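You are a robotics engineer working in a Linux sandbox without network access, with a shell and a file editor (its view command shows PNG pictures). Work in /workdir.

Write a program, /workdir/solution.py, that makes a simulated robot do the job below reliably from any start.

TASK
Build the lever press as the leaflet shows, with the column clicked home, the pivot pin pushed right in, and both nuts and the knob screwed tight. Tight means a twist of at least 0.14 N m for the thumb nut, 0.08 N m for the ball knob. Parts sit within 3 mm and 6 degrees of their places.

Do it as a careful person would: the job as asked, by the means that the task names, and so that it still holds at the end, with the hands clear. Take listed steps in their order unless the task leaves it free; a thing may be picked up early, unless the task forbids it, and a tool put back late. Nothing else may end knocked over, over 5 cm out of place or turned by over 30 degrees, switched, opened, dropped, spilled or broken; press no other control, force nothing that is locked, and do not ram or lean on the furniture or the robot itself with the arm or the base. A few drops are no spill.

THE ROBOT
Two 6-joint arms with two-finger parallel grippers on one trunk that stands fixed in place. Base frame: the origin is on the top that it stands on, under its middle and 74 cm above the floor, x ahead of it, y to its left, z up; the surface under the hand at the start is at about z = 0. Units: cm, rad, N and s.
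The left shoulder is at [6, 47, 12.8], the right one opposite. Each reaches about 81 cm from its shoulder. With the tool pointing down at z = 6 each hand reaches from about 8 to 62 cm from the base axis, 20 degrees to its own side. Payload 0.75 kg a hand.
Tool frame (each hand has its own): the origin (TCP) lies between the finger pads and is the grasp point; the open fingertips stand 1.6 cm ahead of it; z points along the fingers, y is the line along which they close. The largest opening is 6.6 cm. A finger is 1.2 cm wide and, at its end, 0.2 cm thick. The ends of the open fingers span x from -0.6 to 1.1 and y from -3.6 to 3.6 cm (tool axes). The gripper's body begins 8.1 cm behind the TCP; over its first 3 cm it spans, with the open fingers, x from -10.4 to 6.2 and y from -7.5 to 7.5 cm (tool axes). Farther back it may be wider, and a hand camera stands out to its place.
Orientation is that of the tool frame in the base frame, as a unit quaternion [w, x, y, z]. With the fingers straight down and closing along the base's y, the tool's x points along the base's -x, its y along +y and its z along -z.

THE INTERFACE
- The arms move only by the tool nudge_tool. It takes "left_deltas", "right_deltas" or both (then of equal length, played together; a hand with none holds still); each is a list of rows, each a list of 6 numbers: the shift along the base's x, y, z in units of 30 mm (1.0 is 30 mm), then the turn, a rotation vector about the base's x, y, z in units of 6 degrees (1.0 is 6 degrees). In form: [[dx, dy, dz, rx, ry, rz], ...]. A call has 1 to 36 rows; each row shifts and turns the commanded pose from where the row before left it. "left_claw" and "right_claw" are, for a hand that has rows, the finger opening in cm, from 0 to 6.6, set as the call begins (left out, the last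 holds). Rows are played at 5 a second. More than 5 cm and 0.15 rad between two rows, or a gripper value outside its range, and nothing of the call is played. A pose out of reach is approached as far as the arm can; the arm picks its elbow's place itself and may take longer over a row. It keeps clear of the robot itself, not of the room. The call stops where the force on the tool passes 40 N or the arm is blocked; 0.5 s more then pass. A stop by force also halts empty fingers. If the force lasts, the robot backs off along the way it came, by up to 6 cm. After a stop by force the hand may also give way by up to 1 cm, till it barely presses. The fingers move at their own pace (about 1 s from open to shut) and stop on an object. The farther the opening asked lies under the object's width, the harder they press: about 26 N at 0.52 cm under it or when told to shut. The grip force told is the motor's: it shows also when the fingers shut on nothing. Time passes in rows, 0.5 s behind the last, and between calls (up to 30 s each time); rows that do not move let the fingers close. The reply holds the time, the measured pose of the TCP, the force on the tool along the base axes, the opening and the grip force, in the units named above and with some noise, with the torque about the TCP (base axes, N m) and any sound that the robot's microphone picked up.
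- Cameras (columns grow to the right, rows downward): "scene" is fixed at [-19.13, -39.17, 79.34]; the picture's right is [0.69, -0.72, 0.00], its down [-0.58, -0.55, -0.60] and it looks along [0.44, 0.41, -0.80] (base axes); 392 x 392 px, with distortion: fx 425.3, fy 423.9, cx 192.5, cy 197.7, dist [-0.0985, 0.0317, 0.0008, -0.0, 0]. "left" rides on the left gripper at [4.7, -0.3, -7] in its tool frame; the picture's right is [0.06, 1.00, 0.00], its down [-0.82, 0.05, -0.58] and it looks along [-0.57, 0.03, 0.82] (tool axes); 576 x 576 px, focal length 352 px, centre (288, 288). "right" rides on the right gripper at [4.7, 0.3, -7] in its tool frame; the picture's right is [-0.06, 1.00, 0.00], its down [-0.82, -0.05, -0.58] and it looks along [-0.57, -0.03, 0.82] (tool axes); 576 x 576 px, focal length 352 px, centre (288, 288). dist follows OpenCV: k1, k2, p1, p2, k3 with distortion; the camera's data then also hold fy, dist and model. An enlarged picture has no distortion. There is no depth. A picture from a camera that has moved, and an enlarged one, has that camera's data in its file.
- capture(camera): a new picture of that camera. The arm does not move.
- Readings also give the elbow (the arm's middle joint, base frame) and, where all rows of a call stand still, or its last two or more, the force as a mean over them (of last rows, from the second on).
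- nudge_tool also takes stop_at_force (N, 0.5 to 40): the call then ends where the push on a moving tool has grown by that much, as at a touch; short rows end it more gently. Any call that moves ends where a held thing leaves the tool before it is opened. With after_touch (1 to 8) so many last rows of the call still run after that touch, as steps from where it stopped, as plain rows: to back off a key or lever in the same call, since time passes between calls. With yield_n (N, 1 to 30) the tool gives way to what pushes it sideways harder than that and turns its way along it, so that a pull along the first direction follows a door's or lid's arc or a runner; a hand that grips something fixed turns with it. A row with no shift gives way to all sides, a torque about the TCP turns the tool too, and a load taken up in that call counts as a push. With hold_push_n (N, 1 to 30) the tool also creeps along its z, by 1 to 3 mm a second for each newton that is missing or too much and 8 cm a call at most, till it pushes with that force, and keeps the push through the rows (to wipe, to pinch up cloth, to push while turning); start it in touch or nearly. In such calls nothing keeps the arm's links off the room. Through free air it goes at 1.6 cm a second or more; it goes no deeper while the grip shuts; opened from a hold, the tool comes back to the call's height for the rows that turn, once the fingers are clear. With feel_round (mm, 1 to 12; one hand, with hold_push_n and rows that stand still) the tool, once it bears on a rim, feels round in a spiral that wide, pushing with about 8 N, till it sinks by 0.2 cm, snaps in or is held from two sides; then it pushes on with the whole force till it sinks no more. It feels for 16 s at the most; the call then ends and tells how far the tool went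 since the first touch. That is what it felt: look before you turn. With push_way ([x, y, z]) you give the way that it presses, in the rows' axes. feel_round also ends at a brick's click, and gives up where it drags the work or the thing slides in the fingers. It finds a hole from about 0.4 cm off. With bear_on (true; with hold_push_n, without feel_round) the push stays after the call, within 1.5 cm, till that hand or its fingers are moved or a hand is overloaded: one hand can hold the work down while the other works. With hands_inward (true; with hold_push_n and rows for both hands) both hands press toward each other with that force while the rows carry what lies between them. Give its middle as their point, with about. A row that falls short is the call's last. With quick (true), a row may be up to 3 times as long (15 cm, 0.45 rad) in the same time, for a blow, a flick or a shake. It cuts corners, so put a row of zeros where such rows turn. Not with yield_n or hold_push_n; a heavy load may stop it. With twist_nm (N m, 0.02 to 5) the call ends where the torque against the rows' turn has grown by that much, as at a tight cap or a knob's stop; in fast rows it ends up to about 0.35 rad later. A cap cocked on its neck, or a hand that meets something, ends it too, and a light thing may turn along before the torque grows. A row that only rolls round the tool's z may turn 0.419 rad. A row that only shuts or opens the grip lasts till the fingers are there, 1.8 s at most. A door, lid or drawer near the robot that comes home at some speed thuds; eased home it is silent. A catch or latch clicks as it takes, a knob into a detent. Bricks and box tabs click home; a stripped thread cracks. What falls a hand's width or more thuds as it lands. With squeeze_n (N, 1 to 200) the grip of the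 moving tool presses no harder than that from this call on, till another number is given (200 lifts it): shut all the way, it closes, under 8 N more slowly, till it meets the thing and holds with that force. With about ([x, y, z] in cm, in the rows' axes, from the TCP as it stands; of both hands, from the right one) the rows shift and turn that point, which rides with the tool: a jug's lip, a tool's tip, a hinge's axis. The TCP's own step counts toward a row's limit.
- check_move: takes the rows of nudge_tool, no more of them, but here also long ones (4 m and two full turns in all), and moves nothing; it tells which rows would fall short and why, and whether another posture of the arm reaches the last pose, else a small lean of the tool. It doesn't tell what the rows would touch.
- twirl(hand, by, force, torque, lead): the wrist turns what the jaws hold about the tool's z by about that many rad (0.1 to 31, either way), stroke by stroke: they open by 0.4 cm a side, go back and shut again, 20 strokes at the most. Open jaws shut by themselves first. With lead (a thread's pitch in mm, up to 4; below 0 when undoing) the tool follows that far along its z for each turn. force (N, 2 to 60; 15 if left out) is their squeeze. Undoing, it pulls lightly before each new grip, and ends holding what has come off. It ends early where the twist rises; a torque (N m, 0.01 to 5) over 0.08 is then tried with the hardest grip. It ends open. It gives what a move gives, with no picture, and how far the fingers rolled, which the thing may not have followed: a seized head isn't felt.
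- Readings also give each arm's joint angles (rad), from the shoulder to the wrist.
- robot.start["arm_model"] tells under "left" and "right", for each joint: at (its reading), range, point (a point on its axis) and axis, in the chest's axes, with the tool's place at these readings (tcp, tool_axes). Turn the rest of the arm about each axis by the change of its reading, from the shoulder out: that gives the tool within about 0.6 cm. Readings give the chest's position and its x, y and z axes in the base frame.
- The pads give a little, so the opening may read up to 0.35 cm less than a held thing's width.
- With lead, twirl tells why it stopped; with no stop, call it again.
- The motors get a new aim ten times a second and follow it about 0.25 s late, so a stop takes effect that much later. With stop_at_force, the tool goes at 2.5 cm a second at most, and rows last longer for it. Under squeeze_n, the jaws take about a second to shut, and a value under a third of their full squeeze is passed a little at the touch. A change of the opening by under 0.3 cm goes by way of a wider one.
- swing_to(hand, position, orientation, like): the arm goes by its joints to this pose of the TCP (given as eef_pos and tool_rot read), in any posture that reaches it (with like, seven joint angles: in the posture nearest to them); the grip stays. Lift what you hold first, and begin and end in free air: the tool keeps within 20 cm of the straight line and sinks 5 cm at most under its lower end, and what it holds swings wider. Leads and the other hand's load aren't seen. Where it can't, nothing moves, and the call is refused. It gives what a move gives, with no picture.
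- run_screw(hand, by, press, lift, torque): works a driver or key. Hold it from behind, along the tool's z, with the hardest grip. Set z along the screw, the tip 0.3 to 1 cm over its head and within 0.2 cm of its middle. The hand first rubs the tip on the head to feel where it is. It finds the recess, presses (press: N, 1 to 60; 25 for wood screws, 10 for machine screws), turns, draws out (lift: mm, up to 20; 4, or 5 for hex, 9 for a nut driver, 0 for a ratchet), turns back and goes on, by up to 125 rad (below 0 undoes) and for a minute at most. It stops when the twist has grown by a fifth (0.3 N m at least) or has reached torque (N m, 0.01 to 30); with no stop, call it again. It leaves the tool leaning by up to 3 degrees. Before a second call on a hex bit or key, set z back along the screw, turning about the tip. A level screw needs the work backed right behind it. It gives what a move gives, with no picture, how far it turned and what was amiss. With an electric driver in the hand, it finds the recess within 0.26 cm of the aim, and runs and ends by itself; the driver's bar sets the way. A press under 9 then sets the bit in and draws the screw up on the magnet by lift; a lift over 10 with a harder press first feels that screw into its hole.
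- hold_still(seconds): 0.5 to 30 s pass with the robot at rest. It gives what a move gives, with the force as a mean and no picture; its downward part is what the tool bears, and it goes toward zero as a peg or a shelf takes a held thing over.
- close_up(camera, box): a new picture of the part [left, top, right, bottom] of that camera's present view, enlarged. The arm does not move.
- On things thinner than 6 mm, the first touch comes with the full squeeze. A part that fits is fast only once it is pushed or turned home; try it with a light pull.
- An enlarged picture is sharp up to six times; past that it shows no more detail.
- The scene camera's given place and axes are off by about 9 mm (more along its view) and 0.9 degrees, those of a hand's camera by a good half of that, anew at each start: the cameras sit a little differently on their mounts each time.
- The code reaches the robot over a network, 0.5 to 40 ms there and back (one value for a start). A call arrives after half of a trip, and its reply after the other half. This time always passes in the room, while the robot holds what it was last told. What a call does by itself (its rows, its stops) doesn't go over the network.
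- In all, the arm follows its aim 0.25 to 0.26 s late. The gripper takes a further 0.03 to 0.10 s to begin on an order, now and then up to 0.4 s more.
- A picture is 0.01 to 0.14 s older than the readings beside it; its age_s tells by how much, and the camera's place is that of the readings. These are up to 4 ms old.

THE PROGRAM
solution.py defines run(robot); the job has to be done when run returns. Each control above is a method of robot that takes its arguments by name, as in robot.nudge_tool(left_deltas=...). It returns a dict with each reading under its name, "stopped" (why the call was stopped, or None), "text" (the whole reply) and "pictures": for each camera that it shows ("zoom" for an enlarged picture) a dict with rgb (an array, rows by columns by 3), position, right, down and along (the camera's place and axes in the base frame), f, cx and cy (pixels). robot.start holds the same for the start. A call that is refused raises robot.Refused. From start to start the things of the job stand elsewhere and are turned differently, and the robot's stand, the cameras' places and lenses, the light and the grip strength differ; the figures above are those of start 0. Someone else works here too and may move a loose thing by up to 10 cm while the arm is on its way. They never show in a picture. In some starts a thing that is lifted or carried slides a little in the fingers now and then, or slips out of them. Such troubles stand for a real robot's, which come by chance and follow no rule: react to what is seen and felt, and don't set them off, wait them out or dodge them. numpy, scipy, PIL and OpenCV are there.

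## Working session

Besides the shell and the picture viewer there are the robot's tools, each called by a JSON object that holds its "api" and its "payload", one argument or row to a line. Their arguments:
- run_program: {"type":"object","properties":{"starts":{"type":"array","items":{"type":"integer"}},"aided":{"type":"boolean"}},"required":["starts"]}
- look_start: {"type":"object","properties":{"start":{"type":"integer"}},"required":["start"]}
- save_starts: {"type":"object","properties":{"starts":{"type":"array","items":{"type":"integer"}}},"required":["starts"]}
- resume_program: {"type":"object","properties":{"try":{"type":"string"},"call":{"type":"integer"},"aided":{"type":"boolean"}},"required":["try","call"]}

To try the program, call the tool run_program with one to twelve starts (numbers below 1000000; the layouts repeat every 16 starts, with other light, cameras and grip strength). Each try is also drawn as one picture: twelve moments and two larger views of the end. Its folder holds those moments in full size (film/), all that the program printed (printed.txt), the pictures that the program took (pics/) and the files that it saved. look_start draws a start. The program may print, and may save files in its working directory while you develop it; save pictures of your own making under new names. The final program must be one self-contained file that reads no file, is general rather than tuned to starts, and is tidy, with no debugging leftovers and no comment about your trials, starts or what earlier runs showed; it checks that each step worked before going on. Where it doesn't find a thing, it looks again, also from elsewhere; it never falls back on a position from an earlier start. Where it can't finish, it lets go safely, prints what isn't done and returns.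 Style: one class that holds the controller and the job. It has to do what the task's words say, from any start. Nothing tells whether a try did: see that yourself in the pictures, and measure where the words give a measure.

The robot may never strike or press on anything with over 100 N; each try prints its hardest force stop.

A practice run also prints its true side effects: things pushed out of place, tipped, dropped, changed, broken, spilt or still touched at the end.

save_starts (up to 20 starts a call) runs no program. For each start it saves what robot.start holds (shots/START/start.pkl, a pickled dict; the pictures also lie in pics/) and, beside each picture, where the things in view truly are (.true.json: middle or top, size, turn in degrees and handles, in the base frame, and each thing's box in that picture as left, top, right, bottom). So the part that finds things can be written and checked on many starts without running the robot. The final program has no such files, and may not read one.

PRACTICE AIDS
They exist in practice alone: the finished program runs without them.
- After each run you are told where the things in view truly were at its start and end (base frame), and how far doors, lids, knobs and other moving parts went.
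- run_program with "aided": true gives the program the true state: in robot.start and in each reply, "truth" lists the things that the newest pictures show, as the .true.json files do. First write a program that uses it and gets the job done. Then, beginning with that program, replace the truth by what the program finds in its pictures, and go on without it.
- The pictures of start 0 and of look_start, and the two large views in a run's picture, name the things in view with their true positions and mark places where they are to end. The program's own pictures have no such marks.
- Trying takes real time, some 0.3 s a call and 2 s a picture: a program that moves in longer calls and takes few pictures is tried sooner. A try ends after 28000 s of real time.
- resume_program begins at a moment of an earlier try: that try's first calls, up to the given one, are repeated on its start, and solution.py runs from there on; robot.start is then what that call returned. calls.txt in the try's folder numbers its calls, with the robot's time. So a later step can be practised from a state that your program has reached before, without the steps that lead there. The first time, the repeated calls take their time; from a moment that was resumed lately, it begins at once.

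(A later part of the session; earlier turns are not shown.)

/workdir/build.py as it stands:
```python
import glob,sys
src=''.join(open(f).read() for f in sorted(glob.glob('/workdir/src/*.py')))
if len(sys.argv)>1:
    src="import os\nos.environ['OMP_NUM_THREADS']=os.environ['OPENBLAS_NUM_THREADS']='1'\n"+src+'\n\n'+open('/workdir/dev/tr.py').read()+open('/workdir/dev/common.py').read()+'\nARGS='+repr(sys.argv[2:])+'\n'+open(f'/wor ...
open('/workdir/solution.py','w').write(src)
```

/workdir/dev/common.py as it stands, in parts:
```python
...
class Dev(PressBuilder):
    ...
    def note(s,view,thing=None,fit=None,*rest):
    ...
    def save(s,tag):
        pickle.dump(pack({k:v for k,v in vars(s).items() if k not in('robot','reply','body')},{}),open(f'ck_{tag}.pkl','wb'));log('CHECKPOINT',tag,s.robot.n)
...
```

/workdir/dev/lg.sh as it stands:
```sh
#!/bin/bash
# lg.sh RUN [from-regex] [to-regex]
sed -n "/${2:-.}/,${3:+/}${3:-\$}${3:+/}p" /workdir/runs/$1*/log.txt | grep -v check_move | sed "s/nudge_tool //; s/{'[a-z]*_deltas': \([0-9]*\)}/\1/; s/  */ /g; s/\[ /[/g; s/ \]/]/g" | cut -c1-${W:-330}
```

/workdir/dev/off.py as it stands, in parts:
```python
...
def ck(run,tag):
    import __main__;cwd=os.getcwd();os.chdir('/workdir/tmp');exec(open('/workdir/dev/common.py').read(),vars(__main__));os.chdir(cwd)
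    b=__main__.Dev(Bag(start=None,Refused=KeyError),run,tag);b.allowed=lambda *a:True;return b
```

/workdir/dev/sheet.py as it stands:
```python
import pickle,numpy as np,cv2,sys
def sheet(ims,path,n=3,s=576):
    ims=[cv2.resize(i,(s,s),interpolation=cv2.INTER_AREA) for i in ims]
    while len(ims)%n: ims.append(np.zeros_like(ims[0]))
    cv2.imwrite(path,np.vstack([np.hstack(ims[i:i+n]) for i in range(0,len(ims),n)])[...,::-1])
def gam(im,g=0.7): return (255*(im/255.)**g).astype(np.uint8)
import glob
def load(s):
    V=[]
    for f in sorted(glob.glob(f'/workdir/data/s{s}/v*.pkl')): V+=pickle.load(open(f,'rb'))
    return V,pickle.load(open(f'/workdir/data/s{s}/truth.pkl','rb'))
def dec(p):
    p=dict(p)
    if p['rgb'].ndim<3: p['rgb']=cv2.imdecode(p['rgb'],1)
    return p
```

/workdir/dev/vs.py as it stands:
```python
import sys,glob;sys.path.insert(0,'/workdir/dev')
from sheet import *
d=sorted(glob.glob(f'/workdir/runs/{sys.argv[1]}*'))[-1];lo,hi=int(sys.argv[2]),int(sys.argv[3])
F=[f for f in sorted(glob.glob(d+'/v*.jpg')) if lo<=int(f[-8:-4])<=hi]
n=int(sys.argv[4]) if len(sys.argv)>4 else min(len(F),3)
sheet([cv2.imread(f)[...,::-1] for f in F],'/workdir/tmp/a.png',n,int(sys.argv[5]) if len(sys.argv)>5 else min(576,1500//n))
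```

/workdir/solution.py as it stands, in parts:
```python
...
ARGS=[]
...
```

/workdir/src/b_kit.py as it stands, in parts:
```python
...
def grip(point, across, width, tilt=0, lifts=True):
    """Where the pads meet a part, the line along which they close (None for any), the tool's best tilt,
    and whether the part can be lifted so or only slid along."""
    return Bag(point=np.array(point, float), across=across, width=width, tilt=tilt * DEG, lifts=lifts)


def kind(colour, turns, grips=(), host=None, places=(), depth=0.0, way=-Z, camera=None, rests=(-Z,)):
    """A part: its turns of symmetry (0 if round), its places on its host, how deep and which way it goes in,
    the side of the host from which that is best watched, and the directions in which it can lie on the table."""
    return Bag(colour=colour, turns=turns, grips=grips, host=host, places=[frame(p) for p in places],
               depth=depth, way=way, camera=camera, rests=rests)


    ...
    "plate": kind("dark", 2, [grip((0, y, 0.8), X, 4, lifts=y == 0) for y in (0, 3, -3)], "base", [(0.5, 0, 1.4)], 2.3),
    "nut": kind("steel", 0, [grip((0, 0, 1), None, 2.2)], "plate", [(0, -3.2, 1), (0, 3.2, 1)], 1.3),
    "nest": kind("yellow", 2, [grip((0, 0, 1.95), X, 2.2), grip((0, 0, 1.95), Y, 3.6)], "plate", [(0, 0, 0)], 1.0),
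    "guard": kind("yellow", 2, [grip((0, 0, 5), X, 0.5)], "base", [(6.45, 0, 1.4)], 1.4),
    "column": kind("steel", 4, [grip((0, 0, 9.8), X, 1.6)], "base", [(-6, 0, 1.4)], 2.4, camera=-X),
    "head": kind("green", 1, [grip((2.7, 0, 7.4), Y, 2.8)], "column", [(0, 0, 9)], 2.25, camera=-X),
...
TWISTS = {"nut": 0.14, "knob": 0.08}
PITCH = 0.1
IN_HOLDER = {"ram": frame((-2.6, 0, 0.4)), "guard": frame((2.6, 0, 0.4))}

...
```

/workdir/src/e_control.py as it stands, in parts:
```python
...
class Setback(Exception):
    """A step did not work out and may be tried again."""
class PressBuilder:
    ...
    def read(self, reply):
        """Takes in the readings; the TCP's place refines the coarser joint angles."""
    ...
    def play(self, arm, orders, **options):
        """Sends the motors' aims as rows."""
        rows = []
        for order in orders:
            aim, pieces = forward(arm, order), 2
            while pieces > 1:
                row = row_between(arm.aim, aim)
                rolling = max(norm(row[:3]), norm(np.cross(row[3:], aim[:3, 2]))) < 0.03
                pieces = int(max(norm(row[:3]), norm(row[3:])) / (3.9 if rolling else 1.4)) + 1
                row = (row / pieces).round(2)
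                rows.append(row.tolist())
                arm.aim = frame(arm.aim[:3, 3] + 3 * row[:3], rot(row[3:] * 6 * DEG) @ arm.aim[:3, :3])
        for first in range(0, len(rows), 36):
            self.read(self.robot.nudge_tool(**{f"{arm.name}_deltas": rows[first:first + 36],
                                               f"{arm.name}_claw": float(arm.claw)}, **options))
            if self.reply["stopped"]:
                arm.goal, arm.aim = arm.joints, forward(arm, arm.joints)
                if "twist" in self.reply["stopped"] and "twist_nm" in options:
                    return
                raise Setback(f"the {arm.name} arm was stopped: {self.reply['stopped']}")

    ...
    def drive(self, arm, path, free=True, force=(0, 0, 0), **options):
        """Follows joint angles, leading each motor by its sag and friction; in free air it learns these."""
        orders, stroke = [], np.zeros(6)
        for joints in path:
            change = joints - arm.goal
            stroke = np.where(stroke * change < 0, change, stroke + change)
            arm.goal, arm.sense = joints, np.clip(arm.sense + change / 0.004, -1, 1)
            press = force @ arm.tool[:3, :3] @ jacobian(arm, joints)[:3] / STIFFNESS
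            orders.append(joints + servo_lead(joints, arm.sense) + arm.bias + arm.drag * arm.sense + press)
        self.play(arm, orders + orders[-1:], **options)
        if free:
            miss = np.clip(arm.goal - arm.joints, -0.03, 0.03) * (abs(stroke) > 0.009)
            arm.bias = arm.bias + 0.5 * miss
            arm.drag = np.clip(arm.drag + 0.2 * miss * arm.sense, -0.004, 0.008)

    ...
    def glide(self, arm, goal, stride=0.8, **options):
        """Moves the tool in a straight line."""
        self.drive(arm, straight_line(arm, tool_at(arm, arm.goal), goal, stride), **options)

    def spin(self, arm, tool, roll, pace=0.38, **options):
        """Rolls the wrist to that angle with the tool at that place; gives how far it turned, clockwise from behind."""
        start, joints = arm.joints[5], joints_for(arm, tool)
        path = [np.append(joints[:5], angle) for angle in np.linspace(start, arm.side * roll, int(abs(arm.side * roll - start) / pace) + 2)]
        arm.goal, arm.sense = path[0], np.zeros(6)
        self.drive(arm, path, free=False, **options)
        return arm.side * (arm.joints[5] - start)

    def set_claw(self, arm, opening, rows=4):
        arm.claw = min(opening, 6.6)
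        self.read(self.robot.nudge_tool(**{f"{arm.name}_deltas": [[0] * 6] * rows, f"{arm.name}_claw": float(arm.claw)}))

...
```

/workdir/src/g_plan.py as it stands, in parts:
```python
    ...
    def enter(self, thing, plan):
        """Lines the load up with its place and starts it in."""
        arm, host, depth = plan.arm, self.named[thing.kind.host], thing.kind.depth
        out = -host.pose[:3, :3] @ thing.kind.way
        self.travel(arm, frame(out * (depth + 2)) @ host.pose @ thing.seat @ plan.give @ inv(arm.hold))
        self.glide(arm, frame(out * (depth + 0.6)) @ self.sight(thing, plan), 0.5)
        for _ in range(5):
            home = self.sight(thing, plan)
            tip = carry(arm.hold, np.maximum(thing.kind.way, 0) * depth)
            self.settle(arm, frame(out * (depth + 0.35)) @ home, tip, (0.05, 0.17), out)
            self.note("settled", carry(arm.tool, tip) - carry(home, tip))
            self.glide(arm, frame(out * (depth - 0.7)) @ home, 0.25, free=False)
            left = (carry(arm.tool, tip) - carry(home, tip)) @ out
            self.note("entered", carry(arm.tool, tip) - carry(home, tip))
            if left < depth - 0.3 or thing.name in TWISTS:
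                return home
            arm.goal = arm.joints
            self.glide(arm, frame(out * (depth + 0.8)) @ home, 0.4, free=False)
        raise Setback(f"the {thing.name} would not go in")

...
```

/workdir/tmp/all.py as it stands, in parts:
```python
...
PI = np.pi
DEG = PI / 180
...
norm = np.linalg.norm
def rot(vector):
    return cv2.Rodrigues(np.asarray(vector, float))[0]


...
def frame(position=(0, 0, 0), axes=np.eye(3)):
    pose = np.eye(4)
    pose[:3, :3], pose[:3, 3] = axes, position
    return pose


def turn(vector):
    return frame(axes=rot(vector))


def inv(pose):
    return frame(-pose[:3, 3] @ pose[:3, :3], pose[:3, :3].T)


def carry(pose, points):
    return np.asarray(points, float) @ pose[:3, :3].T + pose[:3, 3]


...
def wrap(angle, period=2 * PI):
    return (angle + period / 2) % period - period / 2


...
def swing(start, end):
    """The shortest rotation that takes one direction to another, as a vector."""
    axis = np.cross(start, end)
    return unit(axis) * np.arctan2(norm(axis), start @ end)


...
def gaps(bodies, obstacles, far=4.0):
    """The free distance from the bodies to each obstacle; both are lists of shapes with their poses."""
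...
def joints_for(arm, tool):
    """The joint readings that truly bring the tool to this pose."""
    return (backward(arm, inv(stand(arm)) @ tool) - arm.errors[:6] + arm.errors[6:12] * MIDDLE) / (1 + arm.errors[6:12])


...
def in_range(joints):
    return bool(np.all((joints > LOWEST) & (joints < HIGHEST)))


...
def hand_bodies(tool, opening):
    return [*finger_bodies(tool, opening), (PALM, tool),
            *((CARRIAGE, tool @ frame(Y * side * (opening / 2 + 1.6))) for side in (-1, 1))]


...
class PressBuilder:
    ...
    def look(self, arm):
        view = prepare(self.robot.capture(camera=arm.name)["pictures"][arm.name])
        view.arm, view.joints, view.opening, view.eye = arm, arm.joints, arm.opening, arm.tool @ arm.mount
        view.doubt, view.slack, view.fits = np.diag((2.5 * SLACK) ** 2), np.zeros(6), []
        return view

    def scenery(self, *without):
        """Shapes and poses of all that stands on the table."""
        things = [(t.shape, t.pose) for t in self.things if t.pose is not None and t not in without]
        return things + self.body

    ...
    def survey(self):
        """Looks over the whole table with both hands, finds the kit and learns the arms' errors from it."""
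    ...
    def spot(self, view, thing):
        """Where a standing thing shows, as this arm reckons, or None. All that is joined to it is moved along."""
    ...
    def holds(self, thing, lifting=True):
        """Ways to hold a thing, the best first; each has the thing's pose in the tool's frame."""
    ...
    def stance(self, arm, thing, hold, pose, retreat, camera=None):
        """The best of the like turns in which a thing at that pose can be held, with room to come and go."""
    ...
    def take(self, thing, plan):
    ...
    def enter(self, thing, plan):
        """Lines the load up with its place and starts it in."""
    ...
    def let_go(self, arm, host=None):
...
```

```bash
cd /workdir
python3 - <<'E'
p='src/e_control.py';s=open(p).read()
s=s.replace('''                if "twist" in self.reply["stopped"] and "twist_nm" in options:
                    return
''','')
a=s.index('    def spin(');b=s.index('    def set_claw')
s=s[:a]+'''    def spin(self, arm, tool, roll):
        """Rolls the wrist to that angle, clockwise from behind, with the tool at that place. Gives the twist
        (N m) that the wrist then bears, from its torque and from how far it trails."""
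        joints, start, end = joints_for(arm, tool), arm.goal[5], arm.side * roll
        path = [np.append(joints[:5], angle) for angle in np.linspace(start, end, int(abs(end - start) / 0.35) + 2)]
        arm.goal, arm.sense = path[0], np.zeros(6)
        self.drive(arm, path, free=False)
        torque = -np.dot(self.reply[f"{arm.name}_ft_torque"], arm.tool[:3, 2]) - 0.06
        return (torque + 14 * arm.side * (end - arm.joints[5])) / 2

'''+s[b:]
open(p,'w').write(s)
p='src/b_kit.py';s=open(p).read()
s=s.replace('grip((0, 0, 1), None, 2.2)','grip((0, 0, 0.9), None, 2.2)').replace('\nPITCH = 0.1','')
open(p,'w').write(s)
E
cat > src/h_steps.py <<'E'

    def screw(self, arm, thing, home):
        """Runs the load down its thread in long strokes, then feels its way on until it is well tight."""
        width, need, tool = arm.opening, TWISTS[thing.name], frame(0.3 * Z) @ home
        turned, twist, firm = 0.0, 0.0, 0
        while firm < 2:
            if turned > 70:
                raise Setback(f"the {thing.name} does not take on its thread")
            if arm.side * arm.goal[5] > 2.79:
                tool = home
                self.set_claw(arm, width + 1.0, 2)
                self.spin(arm, tool, -2.8)
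                arm.bias[:5] += 0.4 * np.clip(arm.goal - arm.joints, -0.01, 0.01)[:5]
                self.set_claw(arm, 0, 2)
            roll = arm.side * arm.goal[5]
            stride = min(max(31 - turned, 0.06 if twist > need else 0.2), 2.8 - roll)
            twist, turned = self.spin(arm, tool, roll + stride), turned + stride
            firm = (firm + 1) * (twist > 1.75 * need)
            self.note("@", round(turned, 2), round(twist, 2), (arm.tool - home)[:3, 3], arm.opening, self.true(thing))

    def seat(self, arm, thing, home):
        self.glide(arm, frame(-0.4 * Z) @ home, 0.4, free=False)
        self.note("left", (arm.tool - home)[:3, 3], self.true(thing))

    def fit(self, thing):
        host = self.named[thing.kind.host]
        axes, entry = host.pose[:3, :3], thing.kind
        plan = self.plan(thing, host.pose @ thing.seat, -axes @ entry.way * (entry.depth + 0.3),
                         None if entry.camera is None else axes @ entry.camera)
        self.note("=====", thing.name, plan.arm.name, round(plan.cost, 1), round(plan.hold.cost, 1))
        self.take(thing, plan)
        self.now = plan
        self.save("took_" + thing.name)
        home = self.enter(thing, plan)
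        if thing.name in TWISTS:
            self.screw(plan.arm, thing, home)
        else:
            self.seat(plan.arm, thing, home)
        self.let_go(plan.arm, host)
        self.spot(self.look(plan.arm), thing)
        self.note("placed", self.true(thing))
        self.save(thing.name)
E
cat >> dev/common.py <<'E'
    def true(s,t):
        """truth of a thing relative to the true base: centre offset from its place, yaw, tilt"""
        L=s.robot.truth.get(t.name);B=s.robot.truth.get('base')
        if not L or not B: return ''
        B=B[0];G=frame([*B['centre'][:2],0],rot(Z*B['yaw']*DEG));P=frame();u=t
        while u.kind.host: P=u.seat@P;u=s.named[u.kind.host]
        want=carry(P,t.shape.middle);k=min(L,key=lambda k:norm(carry(inv(G),k['centre'])-want))
        return f"TRUE {carry(inv(G),k['centre'])-want} yaw {wrap(k['yaw']-B['yaw'],360):.0f} tilt {k['tilt']} z {k['foot_top_z']} base {B['centre'][:2]} {B['yaw']:.0f} {B['tilt']}"
E
cat > dev/t1.py <<'E'
def run(robot):
    if ARGS[0]=='-': b=Dev(robot);b.survey();b.save('survey')
    else: b=Dev(robot,*ARGS[0].split(':'))
    for k in ARGS[1:]: b.fit(b.things[int(k)])
E
python3 build.py t1 026:survey 1 2 3 4 5 6
```

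```text
(no output)
```

{"api": "resume_program", "payload": {
  "try": "026_start7",
  "call": 48,
  "aided": true
}}

```text
start 7: the program crashed; ended at 571 s after 308 calls; force stops 0; side effects: pr column is still touched; picture: runs/030_start7/film.png
truly, at the start (base frame, cm): press base middle [24.2, -1.9, 1.9], turned 52.0 degrees; die plate middle [39.5, 14.0, 0.5], turned -87.0 degrees; brass nest middle [40.4, 41.8, 1.2], turned 10.0 degrees; press head middle [15.2, 19.1, 4.4], turned -93.0 degrees; guide bush middle [51.7, -27.4, 1.9], turned 160.0 degrees; return spring middle [37.4, -4.2, 1.1], turned 124.0 degrees; steel ram middle [42.6, -15.5, 5.2], turned -74.0 degrees; finger guard middle [44.1, -20.5, 3.4], turned -74.0 degrees; red lever middle [31.9, -22.7, 1.6], turned -88.0 degrees; pivot pin middle [21.4, -28.6, 0.9], turned -114.0 degrees; thumb nut middle [24.5, 26.5, 0.7], turned 48.0 degrees; thumb nut middle [13.2, 31.8, 0.7], turned -160.0 degrees; square column middle [43.3, 27.5, 5.6], turned -95.0 degrees; ball knob middle [41.7, -44.3, 1.4], turned 52.0 degrees; wooden holder middle [43.3, -18.0, 1.5], turned -74.0 degrees; leaflet middle [60.2, 1.5, 13.3], turned -88.0 degrees
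truly, at the end (base frame, cm): press base middle [24.1, -1.8, 1.9], turned 53.0 degrees; die plate middle [24.4, -1.3, 1.9], turned -127.0 degrees; brass nest middle [24.5, -1.3, 2.6], turned -127.0 degrees; press head middle [15.2, 19.1, 4.4], turned -93.0 degrees; guide bush middle [51.7, -27.4, 1.9], turned 160.0 degrees; return spring middle [37.4, -4.2, 1.1], turned 124.0 degrees; steel ram middle [42.6, -15.4, 5.2], turned -74.0 degrees; finger guard middle [28.0, 3.3, 4.4], turned -128.0 degrees; red lever middle [31.9, -22.7, 1.6], turned -88.0 degrees; pivot pin middle [21.4, -28.6, 0.9], turned -114.0 degrees; thumb nut middle [21.9, 0.6, 3.1], turned 157.0 degrees; thumb nut middle [27.0, -3.3, 3.1], turned 180.0 degrees; square column middle [43.3, 27.5, 5.6], turned -95.0 degrees; ball knob middle [41.7, -44.3, 1.4], turned 52.0 degrees; leaflet middle [60.2, 1.5, 13.3], turned -88.0 degrees; wooden holder middle [43.3, -17.9, 1.5], turned -74.0 degrees
Traceback (most recent call last):
  File "solution.py", line 1337, in run
    for k in ARGS[1:]: b.fit(b.things[int(k)])
                       ~~~~~^^^^^^^^^^^^^^^^^^
  File "solution.py", line 1233, in fit
    self.take(thing, plan)
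    ~~~~~~~~~^^^^^^^^^^^^^
  File "solution.py", line 1158, in take
    raise Setback(f"the fingers missed the {thing.name}")
<run_path>.Setback: the fingers missed the column
```

```bash
cd /workdir; dev/lg.sh 030 | grep -v "^ #.* [0-9]* $" | awk '/^ @/{if($3<0.1 && (n++%8))next} {print}' | cut -c1-170
```

```text
 ===== plate left 2.1 0.0
 fit#52 plate 0.75 len 85 [0.03 0.07 0.14] [0.04 0.25 0.16]
 fit#54 plate 0.76 len 88 [0. -0.01 0.12] [-0.22 -0.1 0.19]
 fit#59 plate 0.75 len 85 [0.02 -0.02 0.12] [-0.23 -0.39 -0.16]
 fit#62 plate held 0.75 len 85 [-0. 0.01 -0.02] [-0. 0.03 -0.15]
CHECKPOINT took_plate 62
 fit#65 plate held 0.74 len 85 [0. -0. -0.01] [-0.02 -0.08 -0.04]
 fit#65 base 0.70 len 108 [0.05 0.1 0.15] [-0.52 0.21 -0.08]
 fit#67 plate held 0.73 len 85 [-0. 0. 0.] [0.01 0.02 0.02]
 fit#67 base 0.71 len 86 [0. -0.03 0.15] [-0.41 0.26 0.04]
 settled [-0.03 0.04 2.59]
 entered [-0.02 0. 1.44]
 left [-0.03 -0.04 0.83] TRUE [-0.08 -0.05 0.9] yaw -180 tilt 1 z [2.3, 3.3] base [24.2, -1.9] 52 0
 fit#78 plate 0.63 len 80 [0.04 0.06 0.09] [-0.7 0.17 0.11]
 placed TRUE [-0. 0.01 -0.] yaw -180 tilt 0 z [1.4, 2.4] base [24.2, -1.9] 52 0
CHECKPOINT plate 78
 ===== nut left 2.7 0.0
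 fit#84 nut 0.57 len 20 [0.02 0.05 -0.] [0.04 -0.07 0.82]
 fit#86 nut 0.62 len 19 [-0.02 0.02 -0.04] [0.04 -0.2 -0.21]
 fit#89 nut 0.65 len 17 [-0.02 0.04 0.07] [0.17 0. -0.86]
 fit#92 nut held 0.74 len 16 [0.01 -0.02 -0.06] [0.72 0.07 0.03]
CHECKPOINT took_nut 92
 fit#95 nut held 0.79 len 15 [0. 0. -0.01] [0.12 -0.01 -0.]
 fit#95 plate 0.74 len 74 [-0.01 -0.04 0.05] [0.24 0.73 -0.22]
 fit#97 nut held 0.76 len 15 [-0. -0. -0.02] [0.16 0.06 -0.02]
 fit#97 plate 0.72 len 70 [-0.02 0.02 0.04] [0.34 0.94 0.07]
 settled [-0.02 -0.01 1.6]
 entered [-0. -0.03 0.71]
 @ 2.74 0.03 [0.19 -0.24 0.64] 2.07 TRUE [-0.04 0.01 0.6] yaw -5 tilt 0 z [3.0, 4.4] base [24.2, -1.9] 52 0
 @ 31.4 0.01 [0.07 -0.04 0.04] 2.11 TRUE [-0.09 0. 0.1] yaw 134 tilt 0 z [2.5, 3.9] base [24.2, -1.8] 53 0
 @ 33.0 0.06 [0.08 -0.09 0.03] 2.11 TRUE [-0.09 0. 0.1] yaw 42 tilt 0 z [2.5, 3.9] base [24.2, -1.8] 53 0
 @ 34.6 -0.0 [0.04 -0.07 0.02] 2.11 TRUE [-0.09 0. 0.] yaw -51 tilt 0 z [2.4, 3.8] base [24.2, -1.8] 53 0
 @ 36.2 0.03 [0.02 -0.04 0.03] 2.11 TRUE [-0.09 0. 0.] yaw -143 tilt 0 z [2.4, 3.8] base [24.2, -1.8] 53 0
 @ 37.54 0.17 [0.05 -0.06 0.05] 2.12 TRUE [-0.09 0. 0.] yaw 140 tilt 0 z [2.4, 3.8] base [24.2, -1.8] 53 0
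 @ 37.6 0.15 [0.06 -0.07 0.04] 2.12 TRUE [-0.09 0. 0.] yaw 137 tilt 0 z [2.4, 3.8] base [24.2, -1.8] 53 0
 @ 37.66 0.23 [0.05 -0.06 0.04] 2.12 TRUE [-0.09 0. 0.] yaw 133 tilt 0 z [2.4, 3.8] base [24.2, -1.8] 53 0
 @ 37.72 0.27 [0.05 -0.06 0.04] 2.12 TRUE [-0.09 0. 0.] yaw 130 tilt 0 z [2.4, 3.8] base [24.2, -1.8] 53 0
 @ 37.78 0.33 [0.05 -0.06 0.04] 2.12 TRUE [-0.09 0. 0.] yaw 127 tilt 0 z [2.4, 3.8] base [24.2, -1.8] 53 0
 fit#170 nut 0.61 len 19 [-0. 0.09 0.36] [-0.16 -0.15 0.1]
 placed TRUE [-0.09 0. 0.] yaw 127 tilt 0 z [2.4, 3.8] base [24.2, -1.8] 53 0
CHECKPOINT nut 170
 ===== nut left 1.9 0.0
 fit#178 nut 0.62 len 20 [-0.11 -0.02 0.31] [0. -0.17 0.79]
 fit#180 nut 0.61 len 19 [-0. 0.01 0.25] [-0. -0.34 -0.1]
 fit#183 nut 0.65 len 17 [0.05 -0.01 0.13] [0.05 -0.08 -0.2]
 fit#186 nut held 0.69 len 16 [-0.02 -0.03 -0.08] [0.25 -0.02 -0.08]
CHECKPOINT took_nut 186
 fit#189 nut held 0.78 len 16 [-0. 0.04 0.07] [0.28 0.02 0.]
 fit#189 plate 0.66 len 30 [0.09 -0.02 0.1] [-0.3 -0.16 0.35]
 fit#191 nut held 0.77 len 16 [0. 0.03 0.03] [0.54 -0. 0.01]
 fit#191 plate 0.66 len 30 [-0.02 -0.04 0.06] [-0.6 -0.01 0.28]
 settled [-0.01 0.04 1.68]
 entered [0.06 -0.17 1.2]
 @ 8.43 -0.04 [0.08 -0.22 0.79] 2.08 TRUE [-0.05 0.02 0.5] yaw 168 tilt 0 z [2.9, 4.3] base [24.2, -1.8] 53 0
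 @ 31.63 -0.01 [0.11 -0.07 -0.06] 2.13 TRUE [0.01 -0.06 0.1] yaw -95 tilt 0 z [2.5, 3.9] base [24.1, -1.8] 53 0
 @ 33.23 -0.04 [0.13 -0.23 -0.07] 2.12 TRUE [0.01 -0.06 0.1] yaw 172 tilt 0 z [2.5, 3.9] base [24.1, -1.8] 53 0
 @ 34.83 -0.0 [-0.06 -0.21 -0.1] 2.1 TRUE [0.01 -0.06 0.1] yaw 80 tilt 0 z [2.5, 3.9] base [24.1, -1.8] 53 0
 @ 36.43 -0.01 [-0.06 -0.05 -0.12] 2.07 TRUE [0.01 -0.06 0.1] yaw -12 tilt 0 z [2.5, 3.9] base [24.1, -1.8] 53 0
 @ 38.03 -0.02 [0.17 -0.12 -0.19] 2.13 TRUE [0.01 -0.06 0.] yaw -105 tilt 0 z [2.4, 3.8] base [24.1, -1.8] 53 0
 @ 39.63 -0.02 [0.03 -0.24 -0.18] 2.11 TRUE [0.09 0. 0.] yaw 162 tilt 0 z [2.4, 3.8] base [24.1, -1.8] 53 0
 @ 40.43 0.13 [-0.09 -0.22 -0.19] 2.07 TRUE [0.09 0. 0.] yaw 116 tilt 0 z [2.4, 3.8] base [24.1, -1.8] 53 0
 @ 40.63 0.3 [-0.08 -0.15 -0.19] 2.07 TRUE [0.09 0. 0.] yaw 107 tilt 0 z [2.4, 3.8] base [24.1, -1.8] 53 0
 @ 40.69 0.28 [-0.07 -0.15 -0.19] 2.07 TRUE [0.09 0. 0.] yaw 104 tilt 0 z [2.4, 3.8] base [24.1, -1.8] 53 0
 fit#274 nut 0.64 len 19 [0.02 0.01 0.17] [-0.12 0.08 -1.35]
 placed TRUE [0.09 0. 0.] yaw 104 tilt 0 z [2.4, 3.8] base [24.1, -1.8] 53 0
CHECKPOINT nut 274
 ===== nest left 1.9 0.0
 fit#280 nest 0.71 len 40 [-0.03 -0.01 -0.03] [0.16 0.28 0.29]
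 fit#282 nest 0.70 len 40 [0. -0.01 -0.03] [0.08 0.19 0.05]
 fit#285 nest 0.67 len 39 [0. 0.04 -0.04] [0.03 0.15 -0.12]
 fit#288 nest held 0.72 len 39 [0.01 -0. -0.] [-0.38 -0. 0.27]
CHECKPOINT took_nest 288
 fit#292 nest held 0.70 len 39 [0.01 0.07 0.07] [1.06 -0.31 0.12]
 fit#292 plate 0.76 len 21 [0.01 0.1 -0.] [-0.26 -0.04 -0.52]
 fit#294 nest held 0.71 len 39 [0.01 -0.01 0.02] [-0.7 -0.39 -0.08]
 fit#294 plate 0.72 len 27 [0.01 -0.03 0.03] [-0.4 0.03 0.21]
 settled [0.02 0.03 1.28]
 entered [0.01 -0.06 0.83]
 fit#301 nest held 0.73 len 39 [0. 0.01 0.01] [0.07 -0.06 0.04]
 fit#301 plate 0.73 len 22 [0. 0.01 0.03] [-0.52 -0. -0.06]
 settled [-0.05 -0. 1.39]
 entered [0.01 -0.04 0.81]
 fit#306 nest held 0.71 len 39 [-0. -0. -0.] [-0.03 0. -0.]
 fit#306 plate 0.71 len 21 [-0. 0.08 -0.03] [0.08 -0.06 -0.09]
 settled [0.03 -0.01 1.37]
 entered [0.08 -0.04 0.28]
 left [0.07 -0.06 0.08] TRUE [0.08 0.06 0.03] yaw -180 tilt 1 z [1.4, 3.7] base [24.1, -1.8] 53 0
 fit#313 nest 0.73 len 40 [-0.01 -0.11 0.12] [-0.26 -0.09 0.56]
 placed TRUE [0.14 -0.02 0.03] yaw -180 tilt 0 z [1.4, 3.7] base [24.1, -1.8] 53 0
CHECKPOINT nest 313
 ===== guard right 3.6 0.0
 fit#319 guard 0.80 len 21 [0.01 0.03 -0.1] [0.04 -0.03 0.14]
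 fit#321 guard 0.72 len 22 [-0. 0.02 0.01] [0.1 0.04 0.03]
 fit#326 guard 0.58 len 16 [0.04 -0.03 -0.03] [0.07 -0.48 0.35]
 fit#329 guard held 0.75 len 18 [-0.05 0.02 0.01] [0.29 0.87 -0.01]
CHECKPOINT took_guard 329
 fit#332 guard held 0.71 len 17 [0.05 0.01 0.03] [0.05 -0.51 -0.01]
 fit#332 base 0.62 len 59 [-0.26 -0.13 -0.04] [-0.03 0.41 -0.35]
 fit#334 guard held 0.75 len 18 [0.01 0.14 0.08] [1.12 0.01 -0.08]
 fit#334 base 0.72 len 63 [-0.02 -0. -0.01] [-0.53 -0.56 0.02]
 settled [-0.04 0.05 1.78]
 entered [-0.14 0.02 0.61]
 left [-0.05 0.07 0.1] TRUE [-0.03 -0.05 -0.] yaw -180 tilt 1 z [1.4, 7.5] base [24.1, -1.8] 53 0
 fit#344 guard 0.85 len 13 [0.01 0.03 0.03] [0.17 0.12 -0.12]
 placed TRUE [-0.03 -0.05 -0.] yaw 179 tilt 0 z [1.4, 7.4] base [24.1, -1.8] 53 0
CHECKPOINT guard 344
 ===== column left 2.1 1.6
 fit#350 column 0.70 len 26 [-0.16 -0.05 0.05] [-0.34 0.63 0.1]
 fit#352 column 0.67 len 26 [-0.02 -0.01 0.04] [-0.31 0.43 -0.05]
 fit#355 column 0.70 len 26 [-0.02 0. 0.14] [-0.16 0.55 -0.51]
```

```bash
cd /workdir && dev/lg.sh 030 "===== column" | cut -c1-170; python3 dev/vs.py 030 350 360 3 480
```

```text
 ===== column left 2.1 1.6
 #346 r t=559 30 [21.7 -37.53 26.69] F [9.3 7.2 4.7] w 1.79 0 
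 #348 l t=564 22 [43.16 26.92 15.51] F [-12.8 9.7 -2.7] w 3.59 0 
 #349 l t=565 2 [43.2 26.93 15.52] F [-10.9 8.8 -0.6] w 3.18 0 
 fit#350 column 0.70 len 26 [-0.16 -0.05 0.05] [-0.34 0.63 0.1]
 #351 l t=567 6 [43.1 26.81 12.98] F [1. -0.1 6.1] w 3.18 0 
 fit#352 column 0.67 len 26 [-0.02 -0.01 0.04] [-0.31 0.43 -0.05]
 #353 l t=568 4 [43.17 26.8 11.81] F [2.7 -2. 7.5] w 3.18 0 
 #354 l t=570 4 [43.13 26.78 10.5] F [2.3 -1.2 5.8] w 3.18 0 
 fit#355 column 0.70 len 26 [-0.02 0. 0.14] [-0.16 0.55 -0.51]
 #356 l t=572 4 [43.11 26.81 10.32] F [-9.8 6.7 -0.3] w 2.29 33 
```

View /workdir/tmp/a.png

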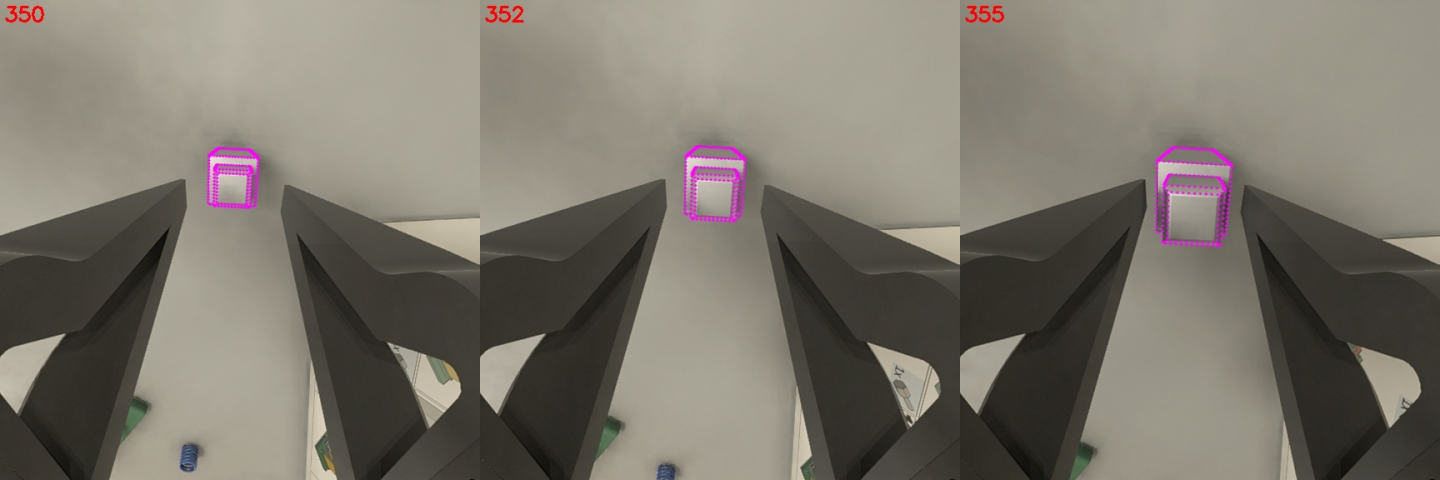

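```bash
cd /workdir && python3 - <<'E'
p='src/b_kit.py';s=open(p).read()
s=s.replace('grip((0, 0, 9.8), X, 1.6)','grip((0, 0, 10.2), X, 1.6)')
open(p,'w').write(s)
p='src/e_control.py';s=open(p).read()
s=s.replace('''        for joints in path:
            change = joints - arm.goal''','''        for joints, push in zip(path, np.broadcast_to(force, (len(path), 3))):
            change = joints - arm.goal''')
s=s.replace("press = force @ arm.tool","press = push @ arm.tool")
s=s.replace('''    def spin(self''','''    def wiggle(self, arm, goal, way, push, sway=3.0, roll=0.02):
        """Pushes toward a pose with about that force (N), swaying and rolling a little so that nothing sticks."""
        joints, angles = joints_for(arm, goal), np.arange(16) * PI / 3
        size = np.minimum(np.minimum(angles + 1, angles[::-1]) / 3, 1)
        circle = np.column_stack([np.cos(angles), np.sin(angles), 0 * angles]) * size[:, None] @ rot(swing(Z, way + 1e-6)).T
        arm.goal, arm.sense = joints, np.zeros(6)
        self.drive(arm, joints + np.outer(roll * size * np.sin(1.5 * angles), np.eye(6)[5]), free=False, force=sway * circle + push * way)

    def spin(self''')
open(p,'w').write(s)
p='src/g_plan.py';s=open(p).read()
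s=s.replace('''            left = (carry(arm.tool, tip) - carry(home, tip)) @ out
            self.note("entered", carry(arm.tool, tip) - carry(home, tip))
            if left < depth - 0.3 or thing.name in TWISTS:
                return home
''','''            for sway in (2.5, 4, 0):
                miss = carry(arm.tool, tip) - carry(home, tip)
                self.note("entered", miss, self.true(thing))
                if miss @ out < depth - 0.35:
                    return home
                if sway:
                    self.wiggle(arm, frame(out * (depth - 0.7)) @ home, -out, 4, sway)
''')
open(p,'w').write(s)
p='src/h_steps.py';s=open(p).read()
a=s.index('    def seat(');b=s.index('    def fit(')
s=s[:a]+'''    def seat(self, arm, thing, home):
        self.glide(arm, frame(-0.3 * Z) @ home, 0.4, free=False)
        for push in (5, 10, 15, 20, 25, 30, 0) if thing.name == "column" else (5, 8, 0):
            self.note("left", (arm.tool - home)[:3, 3], self.true(thing))
            if (arm.tool - home)[2, 3] < 0.15 and thing.name != "column" or not push:
                break
            self.wiggle(arm, home, -Z, push)

'''+s[b:]
s=s.replace('''            self.note("@", round(turned, 2), round(twist, 2), (arm.tool - home)[:3, 3], arm.opening, self.true(thing))
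''','''            if twist > 0.7 * need or stride > 1:
                self.note("@", round(turned, 2), round(twist, 2), (arm.tool - home)[:3, 3], arm.opening, self.true(thing))
''')
open(p,'w').write(s)
E
python3 build.py t1 030:guard 6 7
```

```text
(no output)
```

{"api": "resume_program", "payload": {
  "try": "030_start7",
  "call": 344,
  "aided": true
}}

```text
start 7: the program ran to its end; ended at 688 s after 78 calls; force stops 0; side effects: none; picture: runs/031_start7/film.png
truly, at the start (base frame, cm): press base middle [24.2, -1.9, 1.9], turned 52.0 degrees; die plate middle [39.5, 14.0, 0.5], turned -87.0 degrees; brass nest middle [40.4, 41.8, 1.2], turned 10.0 degrees; press head middle [15.2, 19.1, 4.4], turned -93.0 degrees; guide bush middle [51.7, -27.4, 1.9], turned 160.0 degrees; return spring middle [37.4, -4.2, 1.1], turned 124.0 degrees; steel ram middle [42.6, -15.5, 5.2], turned -74.0 degrees; finger guard middle [44.1, -20.5, 3.4], turned -74.0 degrees; red lever middle [31.9, -22.7, 1.6], turned -88.0 degrees; pivot pin middle [21.4, -28.6, 0.9], turned -114.0 degrees; thumb nut middle [24.5, 26.5, 0.7], turned 48.0 degrees; thumb nut middle [13.2, 31.8, 0.7], turned -160.0 degrees; square column middle [43.3, 27.5, 5.6], turned -95.0 degrees; ball knob middle [41.7, -44.3, 1.4], turned 52.0 degrees; wooden holder middle [43.3, -18.0, 1.5], turned -74.0 degrees; leaflet middle [60.2, 1.5, 13.3], turned -88.0 degrees
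truly, at the end (base frame, cm): press base middle [24.1, -1.8, 1.9], turned 53.0 degrees; die plate middle [24.4, -1.3, 1.9], turned -127.0 degrees; brass nest middle [24.5, -1.4, 2.6], turned -127.0 degrees; press head middle [22.5, -3.9, 14.8], turned 53.0 degrees; guide bush middle [51.7, -27.4, 1.9], turned 160.0 degrees; steel ram middle [42.6, -15.4, 5.2], turned -74.0 degrees; finger guard middle [28.0, 3.3, 4.4], turned -128.0 degrees; red lever middle [31.9, -22.7, 1.6], turned -88.0 degrees; pivot pin middle [21.4, -28.6, 0.9], turned -114.0 degrees; thumb nut middle [21.9, 0.5, 3.1], turned 157.0 degrees; thumb nut middle [27.0, -3.3, 3.1], turned 180.0 degrees; square column middle [20.5, -6.6, 7.0], turned 53.0 degrees; ball knob middle [41.7, -44.3, 1.4], turned 52.0 degrees; wooden holder middle [43.3, -17.9, 1.5], turned -74.0 degrees; leaflet middle [60.2, 1.5, 13.3], turned -88.0 degrees; blue carton middle [22.0, -75.0, 1.7], turned 7.0 degrees
```

```bash
cd /workdir; dev/lg.sh 031 took_col | cut -c1-230; tail -3 runs/030*/calls.txt
```

```text
CHECKPOINT took_column 360
 #363 l t=586 36 [21.41 -3.66 25.01] F [-9.4 25.6 -14.2] w 1.53 33 
 #364 l t=588 7 [20.63 -6.37 16.76] F [2. -5.3 5.3] w 1.53 32 
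 fit#365 column held 0.74 len 23 [-0.05 0.02 0.06] [0.04 0.23 0.27]
 fit#365 base 0.70 len 53 [0.14 0.11 0.22] [0.12 0.12 0.22]
 #366 l t=589 4 [20.59 -6.4 15.6] F [8.1 -23.8 4.7] w 1.53 34 
 fit#367 column held 0.75 len 23 [-0. -0.01 0.01] [-0.06 0.02 0.02]
 fit#367 base 0.75 len 61 [-0.03 -0.04 0.21] [0.03 -0.03 -0.12]
 #368 l t=591 8 [20.57 -6.28 15.24] F [2.7 -5.3 4.8] w 1.53 33 
 #369 l t=594 9 [20.45 -6.29 14.94] F [3.6 -10.8 5.4] w 1.53 32 
 #370 l t=596 9 [20.67 -6.3 15.13] F [3.5 -11. 4.5] w 1.53 33 
 #371 l t=598 8 [20.56 -6.27 15.62] F [2.5 -7.3 5.5] w 1.53 32 
 #372 l t=601 9 [20.67 -6.28 15.62] F [3.1 -6.9 5.2] w 1.53 33 
 #373 l t=603 9 [20.68 -6.33 15.29] F [4.8 -8.4 4.3] w 1.53 33 
 settled [0.03 -0.06 2.67]
 #374 l t=605 6 [20.65 -6.37 14.78] F [7.1 -17.4 15.4] w 1.53 33 
 entered [-0. -0.15 2.16] TRUE [0. -0.01 2.18] yaw 0 tilt 0 z [3.6, 14.8] base [24.1, -1.8] 53 0
 #375 l t=609 17 [20.62 -6.31 14.54] F [-7.3 18.5 -5.8] w 1.53 33 
 entered [0.02 -0.03 1.92] TRUE [0. -0.01 1.98] yaw 0 tilt 1 z [3.3, 14.6] base [24.1, -1.8] 53 0
 #376 l t=610 6 [20.62 -6.3 12.59] F [4.4 -9. 12.8] w 1.53 33 heard: snap
 left [0. 0.02 -0.04] TRUE [0. -0.01 -0.02] yaw 0 tilt 0 z [1.4, 12.7] base [24.1, -1.8] 53 0
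 #377 l t=614 17 [20.64 -6.27 12.6] F [-6.2 12.2 -3.7] w 1.53 33 
 left [0.02 0.06 -0.03] TRUE [0. -0.01 -0.02] yaw 0 tilt 0 z [1.4, 12.7] base [24.1, -1.8] 53 0
 #378 l t=618 17 [20.63 -6.28 12.59] F [-5.5 16. 2.7] w 1.53 33 
 left [0.02 0.04 -0.04] TRUE [0. -0.01 -0.02] yaw 0 tilt 0 z [1.4, 12.7] base [24.1, -1.8] 53 0
 #379 l t=622 17 [20.63 -6.29 12.59] F [-0.1 5.4 12.] w 1.53 33 
 left [0.01 0.03 -0.03] TRUE [0. -0.01 -0.02] yaw 0 tilt 0 z [1.4, 12.7] base [24.1, -1.8] 53 0
 #380 l t=626 17 [20.63 -6.3 12.58] F [-6.3 17.9 12.4] w 1.53 33 
 left [0.01 0.03 -0.04] TRUE [0. -0.01 -0.02] yaw 0 tilt 0 z [1.4, 12.7] base [24.1, -1.8] 53 0
 #381 l t=630 17 [20.63 -6.31 12.57] F [3.9 -7.4 29.2] w 1.53 33 
 left [0.02 0.02 -0.06] TRUE [0. -0.01 -0.02] yaw 0 tilt 0 z [1.4, 12.7] base [24.1, -1.8] 53 0
 #382 l t=634 17 [20.62 -6.32 12.54] F [-7.3 21.9 20.4] w 1.53 33 
 left [0. 0.01 -0.09] TRUE [0. -0.01 -0.02] yaw 0 tilt 0 z [1.4, 12.7] base [24.1, -1.8] 53 0
 #383 l t=635 3 [20.65 -6.3 12.56] F [-0.1 -2.2 -1.6] w 1.53 33 
 #384 l t=637 4 [20.63 -6.32 12.58] F [0.2 -3.6 -1.5] w 2.93 0 
 #385 l t=639 9 [20.69 -6.24 17.62] F [-6.5 17.1 -7.4] w 2.93 0 
 fit#386 column 0.79 len 23 [-0.01 -0.06 0.15] [-0.25 0.35 0.06]
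 placed TRUE [0. -0.01 -0.02] yaw 0 tilt 0 z [1.4, 12.7] base [24.1, -1.8] 53 0
CHECKPOINT column 386
 ===== head left 2.5 1.6
 #393 l t=646 28 [14.77 18.96 13.35] F [4.3 -14.4 0.6] w 2.93 0 
 #394 l t=647 2 [14.8 18.98 13.36] F [3.4 -9.3 -1.6] w 4.45 0 
 fit#395 head 0.69 len 77 [-0.02 0. 0.08] [0.06 -0.06 0.06]
 #396 l t=649 6 [14.88 18.99 10.97] F [0.2 -2.3 6.6] w 4.45 0 
 fit#397 head 0.67 len 76 [-0. -0.01 0.08] [0.06 -0.15 -0.09]
 #398 l t=650 4 [14.93 18.92 9.52] F [-0.2 -2.3 6.3] w 4.45 0 
 #399 l t=652 8 [14.87 19.11 9.6] F [0.4 -2. 5.8] w 4.45 0 
 #400 l t=654 4 [14.92 18.99 8.4] F [-0.5 -1.5 6.9] w 4.45 0 
 fit#401 head 0.69 len 75 [0.02 0.01 0.07] [0.05 -0.1 0.03]
 #402 l t=656 4 [14.94 19.02 8.35] F [-1.4 -1.7 10.] w 2.79 33 
 #403 l t=657 7 [14.98 19.11 12.63] F [1. -1.2 -12.7] w 2.79 33 
 fit#404 head held 0.73 len 75 [0. -0.04 0.02] [-0.18 -0.02 0.18]
CHECKPOINT took_head 404
 #408 l t=664 30 [22.61 -3.99 22.91] F [-11.8 26.4 -15.6] w 2.79 33 
 fit#409 head held 0.70 len 74 [0.02 0.03 -0.01] [0.15 0.02 -0.16]
 fit#409 column 0.68 len 10 [0.02 0.02 -0.06] [0.02 -0.01 0.37]
 #410 l t=666 4 [22.53 -4.08 21.2] F [14.3 -31.2 7.] w 2.79 33 
 fit#411 head held 0.69 len 74 [0.01 -0. -0.01] [-0.02 -0.05 -0.]
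 fit#411 column 0.66 len 6 [0. 0.07 0.02] [0.03 -0.01 -0.26]
 #412 l t=668 8 [22.38 -4.05 21.35] F [13.6 -31.9 7.] w 2.79 33 
 #413 l t=670 8 [22.3 -4.07 21.49] F [13.5 -31.4 8.1] w 2.79 33 
 #414 l t=672 8 [22.27 -4.05 21.28] F [13.9 -30.7 8.3] w 2.79 33 
 settled [0.05 0.03 2.42]
 #415 l t=674 6 [22.26 -4.03 20.85] F [10.1 -25.2 5.3] w 2.79 33 
 entered [0.02 0. 2.] TRUE [-0.03 0.03 1.8] yaw 0 tilt 0 z [12.2, 21.1] base [24.1, -1.8] 53 0
 #416 l t=678 17 [22.29 -4.03 20.58] F [-0.8 -0.2 -0.9] w 2.79 33 
 entered [0.06 0.02 1.72] TRUE [0.03 -0.05 1.6] yaw 0 tilt 0 z [11.9, 20.8] base [24.1, -1.8] 53 0
 #417 l t=680 6 [22.26 -4.03 19.02] F [10.8 -28.2 6.7] w 2.79 33 
 left [0.01 0.03 0.16] TRUE [0.05 0.09 -0.] yaw 0 tilt 0 z [10.4, 19.2] base [24.1, -1.8] 53 0
 #418 l t=684 17 [22.27 -4.04 19.] F [6.1 -14.9 9.1] w 2.79 34 
 left [0.01 0.03 0.14] TRUE [-0.03 0.03 -0.] yaw 0 tilt 0 z [10.4, 19.2] base [24.1, -1.8] 53 0
 #419 l t=684 2 [22.27 -4.02 19.06] F [3.7 -8.8 -0.4] w 2.79 33 
 #420 l t=686 4 [22.34 -4.09 18.96] F [9. -22. 6.9] w 4.19 0 
 #421 l t=688 9 [22.36 -3.91 23.92] F [-11.6 26.3 -13.4] w 4.19 0 
 fit#422 head 0.67 len 70 [0.03 0.01 0.22] [0.42 0.72 -0.21]
 placed TRUE [0.11 0.01 -0.] yaw 0 tilt 1 z [10.3, 19.3] base [24.1, -1.8] 53 0
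CHECKPOINT head 422
354 569.9 s nudge_tool
355 569.9 s capture
356 571.5 s nudge_tool
```

```bash
cd /workdir
cat > tmp/t.py <<'E'
exec(open('/workdir/dev/off.py').read())
b=ck('031','head')
t=b.named['bush'];host=b.named['head'];T=host.pose@t.seat;arm=b.arms[1]
for hold in b.holds(t):
    print('tilt cost',hold.cost,b.stance(arm,t,hold,t.pose,3*Z).cost,b.stance(arm,t,hold,T,2.7*Z).cost)
    row=[]
    for k in range(24):
        tools=[frame(s*Z)@T@turn(Z*k*PI/12)@inv(hold.pose) for s in (0,2.7,4.7)]
        J=np.array([joints_for(arm,x) for x in tools]);bodies=[hand_bodies(x,4) for x in tools];ob=b.scenery(t)
        row.append('%s%.1f/%.1f'%(' *'[in_range(J)],gaps([q for h in bodies for q in h[:2]],ob).min(),gaps([q for h in bodies for q in h[2:]],ob).min()))
    print(' '.join(row))
E
python3 tmp/t.py
```

```text
tilt cost 0.0 0.8596790974136651 inf
*-0.6/0.3 *-0.6/0.3 *-0.6/0.3 *-0.4/0.3 *-0.1/0.3 *0.2/0.3 *0.3/0.6 *0.2/0.3 *-0.1/0.3 *-0.4/0.3 *-0.6/0.3 *-0.6/0.3 *-0.6/0.3 *-0.6/0.3 *-0.6/0.3 *-0.6/0.3 *-0.4/0.3 *0.2/0.3 *0.3/0.6  0.2/0.3 *-0.4/0.3 *-0.5/0.3 *-0.6/0.3 *-0.6/0.3
tilt cost 1.5707963267948966 0.109961742206794 inf
*-0.6/0.2 *-0.6/0.4 *-0.3/0.6 *0.0/0.8  0.0/1.0  0.2/1.1  0.3/1.2  0.2/1.1  0.0/1.0  0.0/0.8  -0.3/0.6 *-0.6/0.4 *-0.5/0.2 *-0.7/-0.1 *-0.6/-0.4 *-0.7/-0.5 *-0.3/-0.4 *0.1/-0.5 *0.3/0.6  0.1/-0.5 *-0.3/-0.4 *-0.6/-0.5 *-0.7/-0.3 *-0.6/-0.1
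tilt cost 1.5707963267948966 0.12804911922474355 inf
*-0.5/0.2 *-0.7/-0.1 *-0.6/-0.4 *-0.6/-0.4 *-0.3/-0.4 *0.1/-0.3 *0.3/0.6 *0.1/-0.4 *-0.3/-0.4 *-0.6/-0.4 *-0.6/-0.3 *-0.6/-0.1 *-0.6/0.2 *-0.7/0.4 *-0.6/0.6 *-0.0/0.8 *-0.0/1.0  0.1/1.1  0.3/1.2  0.1/1.1  -0.0/1.0  -0.0/0.8 *-0.6/0.6 *-0.6/0.4
tilt cost 3.141592653589793 0.08902327747485318 inf
*-0.5/0.4 *-0.4/0.8 *-0.0/1.2  -0.0/1.6  0.0/2.0  0.2/2.3  0.3/2.5  0.2/2.2  0.0/2.0  -0.0/1.6  -0.0/1.2  -0.4/0.8 *-0.5/0.4 *-0.7/-0.1 *-0.9/-0.6 *-0.7/-0.8 *-0.8/-0.8 *-0.0/-0.5 *0.3/0.6  -0.0/-0.5 *-0.8/-0.8 *-0.7/-0.8 *-0.8/-0.6 *-0.6/-0.1
tilt cost 3.141592653589793 0.1112787528999636 inf
*-0.6/0.4 *-0.7/-0.1 *-0.8/-0.6 *-0.7/-0.8 *-0.6/-0.8 *0.0/-0.5 *0.3/0.6 *0.0/-0.5 *-0.6/-0.8 *-0.7/-0.8 *-0.6/-0.6 *-0.6/-0.1 *-0.6/0.4 *-0.6/0.8 *-0.1/1.2  -0.1/1.6  -0.1/2.0  0.2/2.3  0.3/2.5  0.2/2.2  -0.1/2.0  -0.1/1.6  -0.1/1.2  -0.6/0.8
tilt cost 4.71238898038469 1.1014194898063077 inf
*-0.4/1.0 *-0.2/1.6 *-0.0/2.2  -0.0/2.7  0.0/3.3  0.2/3.7  0.3/3.9  0.2/3.6  0.0/3.0  -0.0/2.7  -0.0/2.2  -0.2/1.6 *-0.5/1.0 *-0.6/0.3 *-0.8/-0.5 *-0.7/-0.8 *-0.9/-0.7 *-0.1/-0.5 *0.3/0.6  -0.1/-0.5 *-0.8/-0.7 *-0.7/-0.8 *-0.9/-0.5 *-0.5/0.3
tilt cost 4.71238898038469 0.13887898421425712 inf
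*-0.5/1.1 *-0.6/0.3 *-0.8/-0.5 *-0.7/-0.8 *-0.9/-0.7 *-0.0/-0.5 *0.3/0.6 *-0.0/-0.5 *-0.8/-0.7 *-0.7/-0.8 *-0.9/-0.5 *-0.5/0.3 *-0.5/1.1 *-0.2/1.6 *-0.1/2.2  -0.1/2.7  0.0/3.3  0.2/3.7  0.3/3.9  0.2/3.6  0.0/2.9  -0.1/2.7  -0.1/2.2  -0.2/1.5
```

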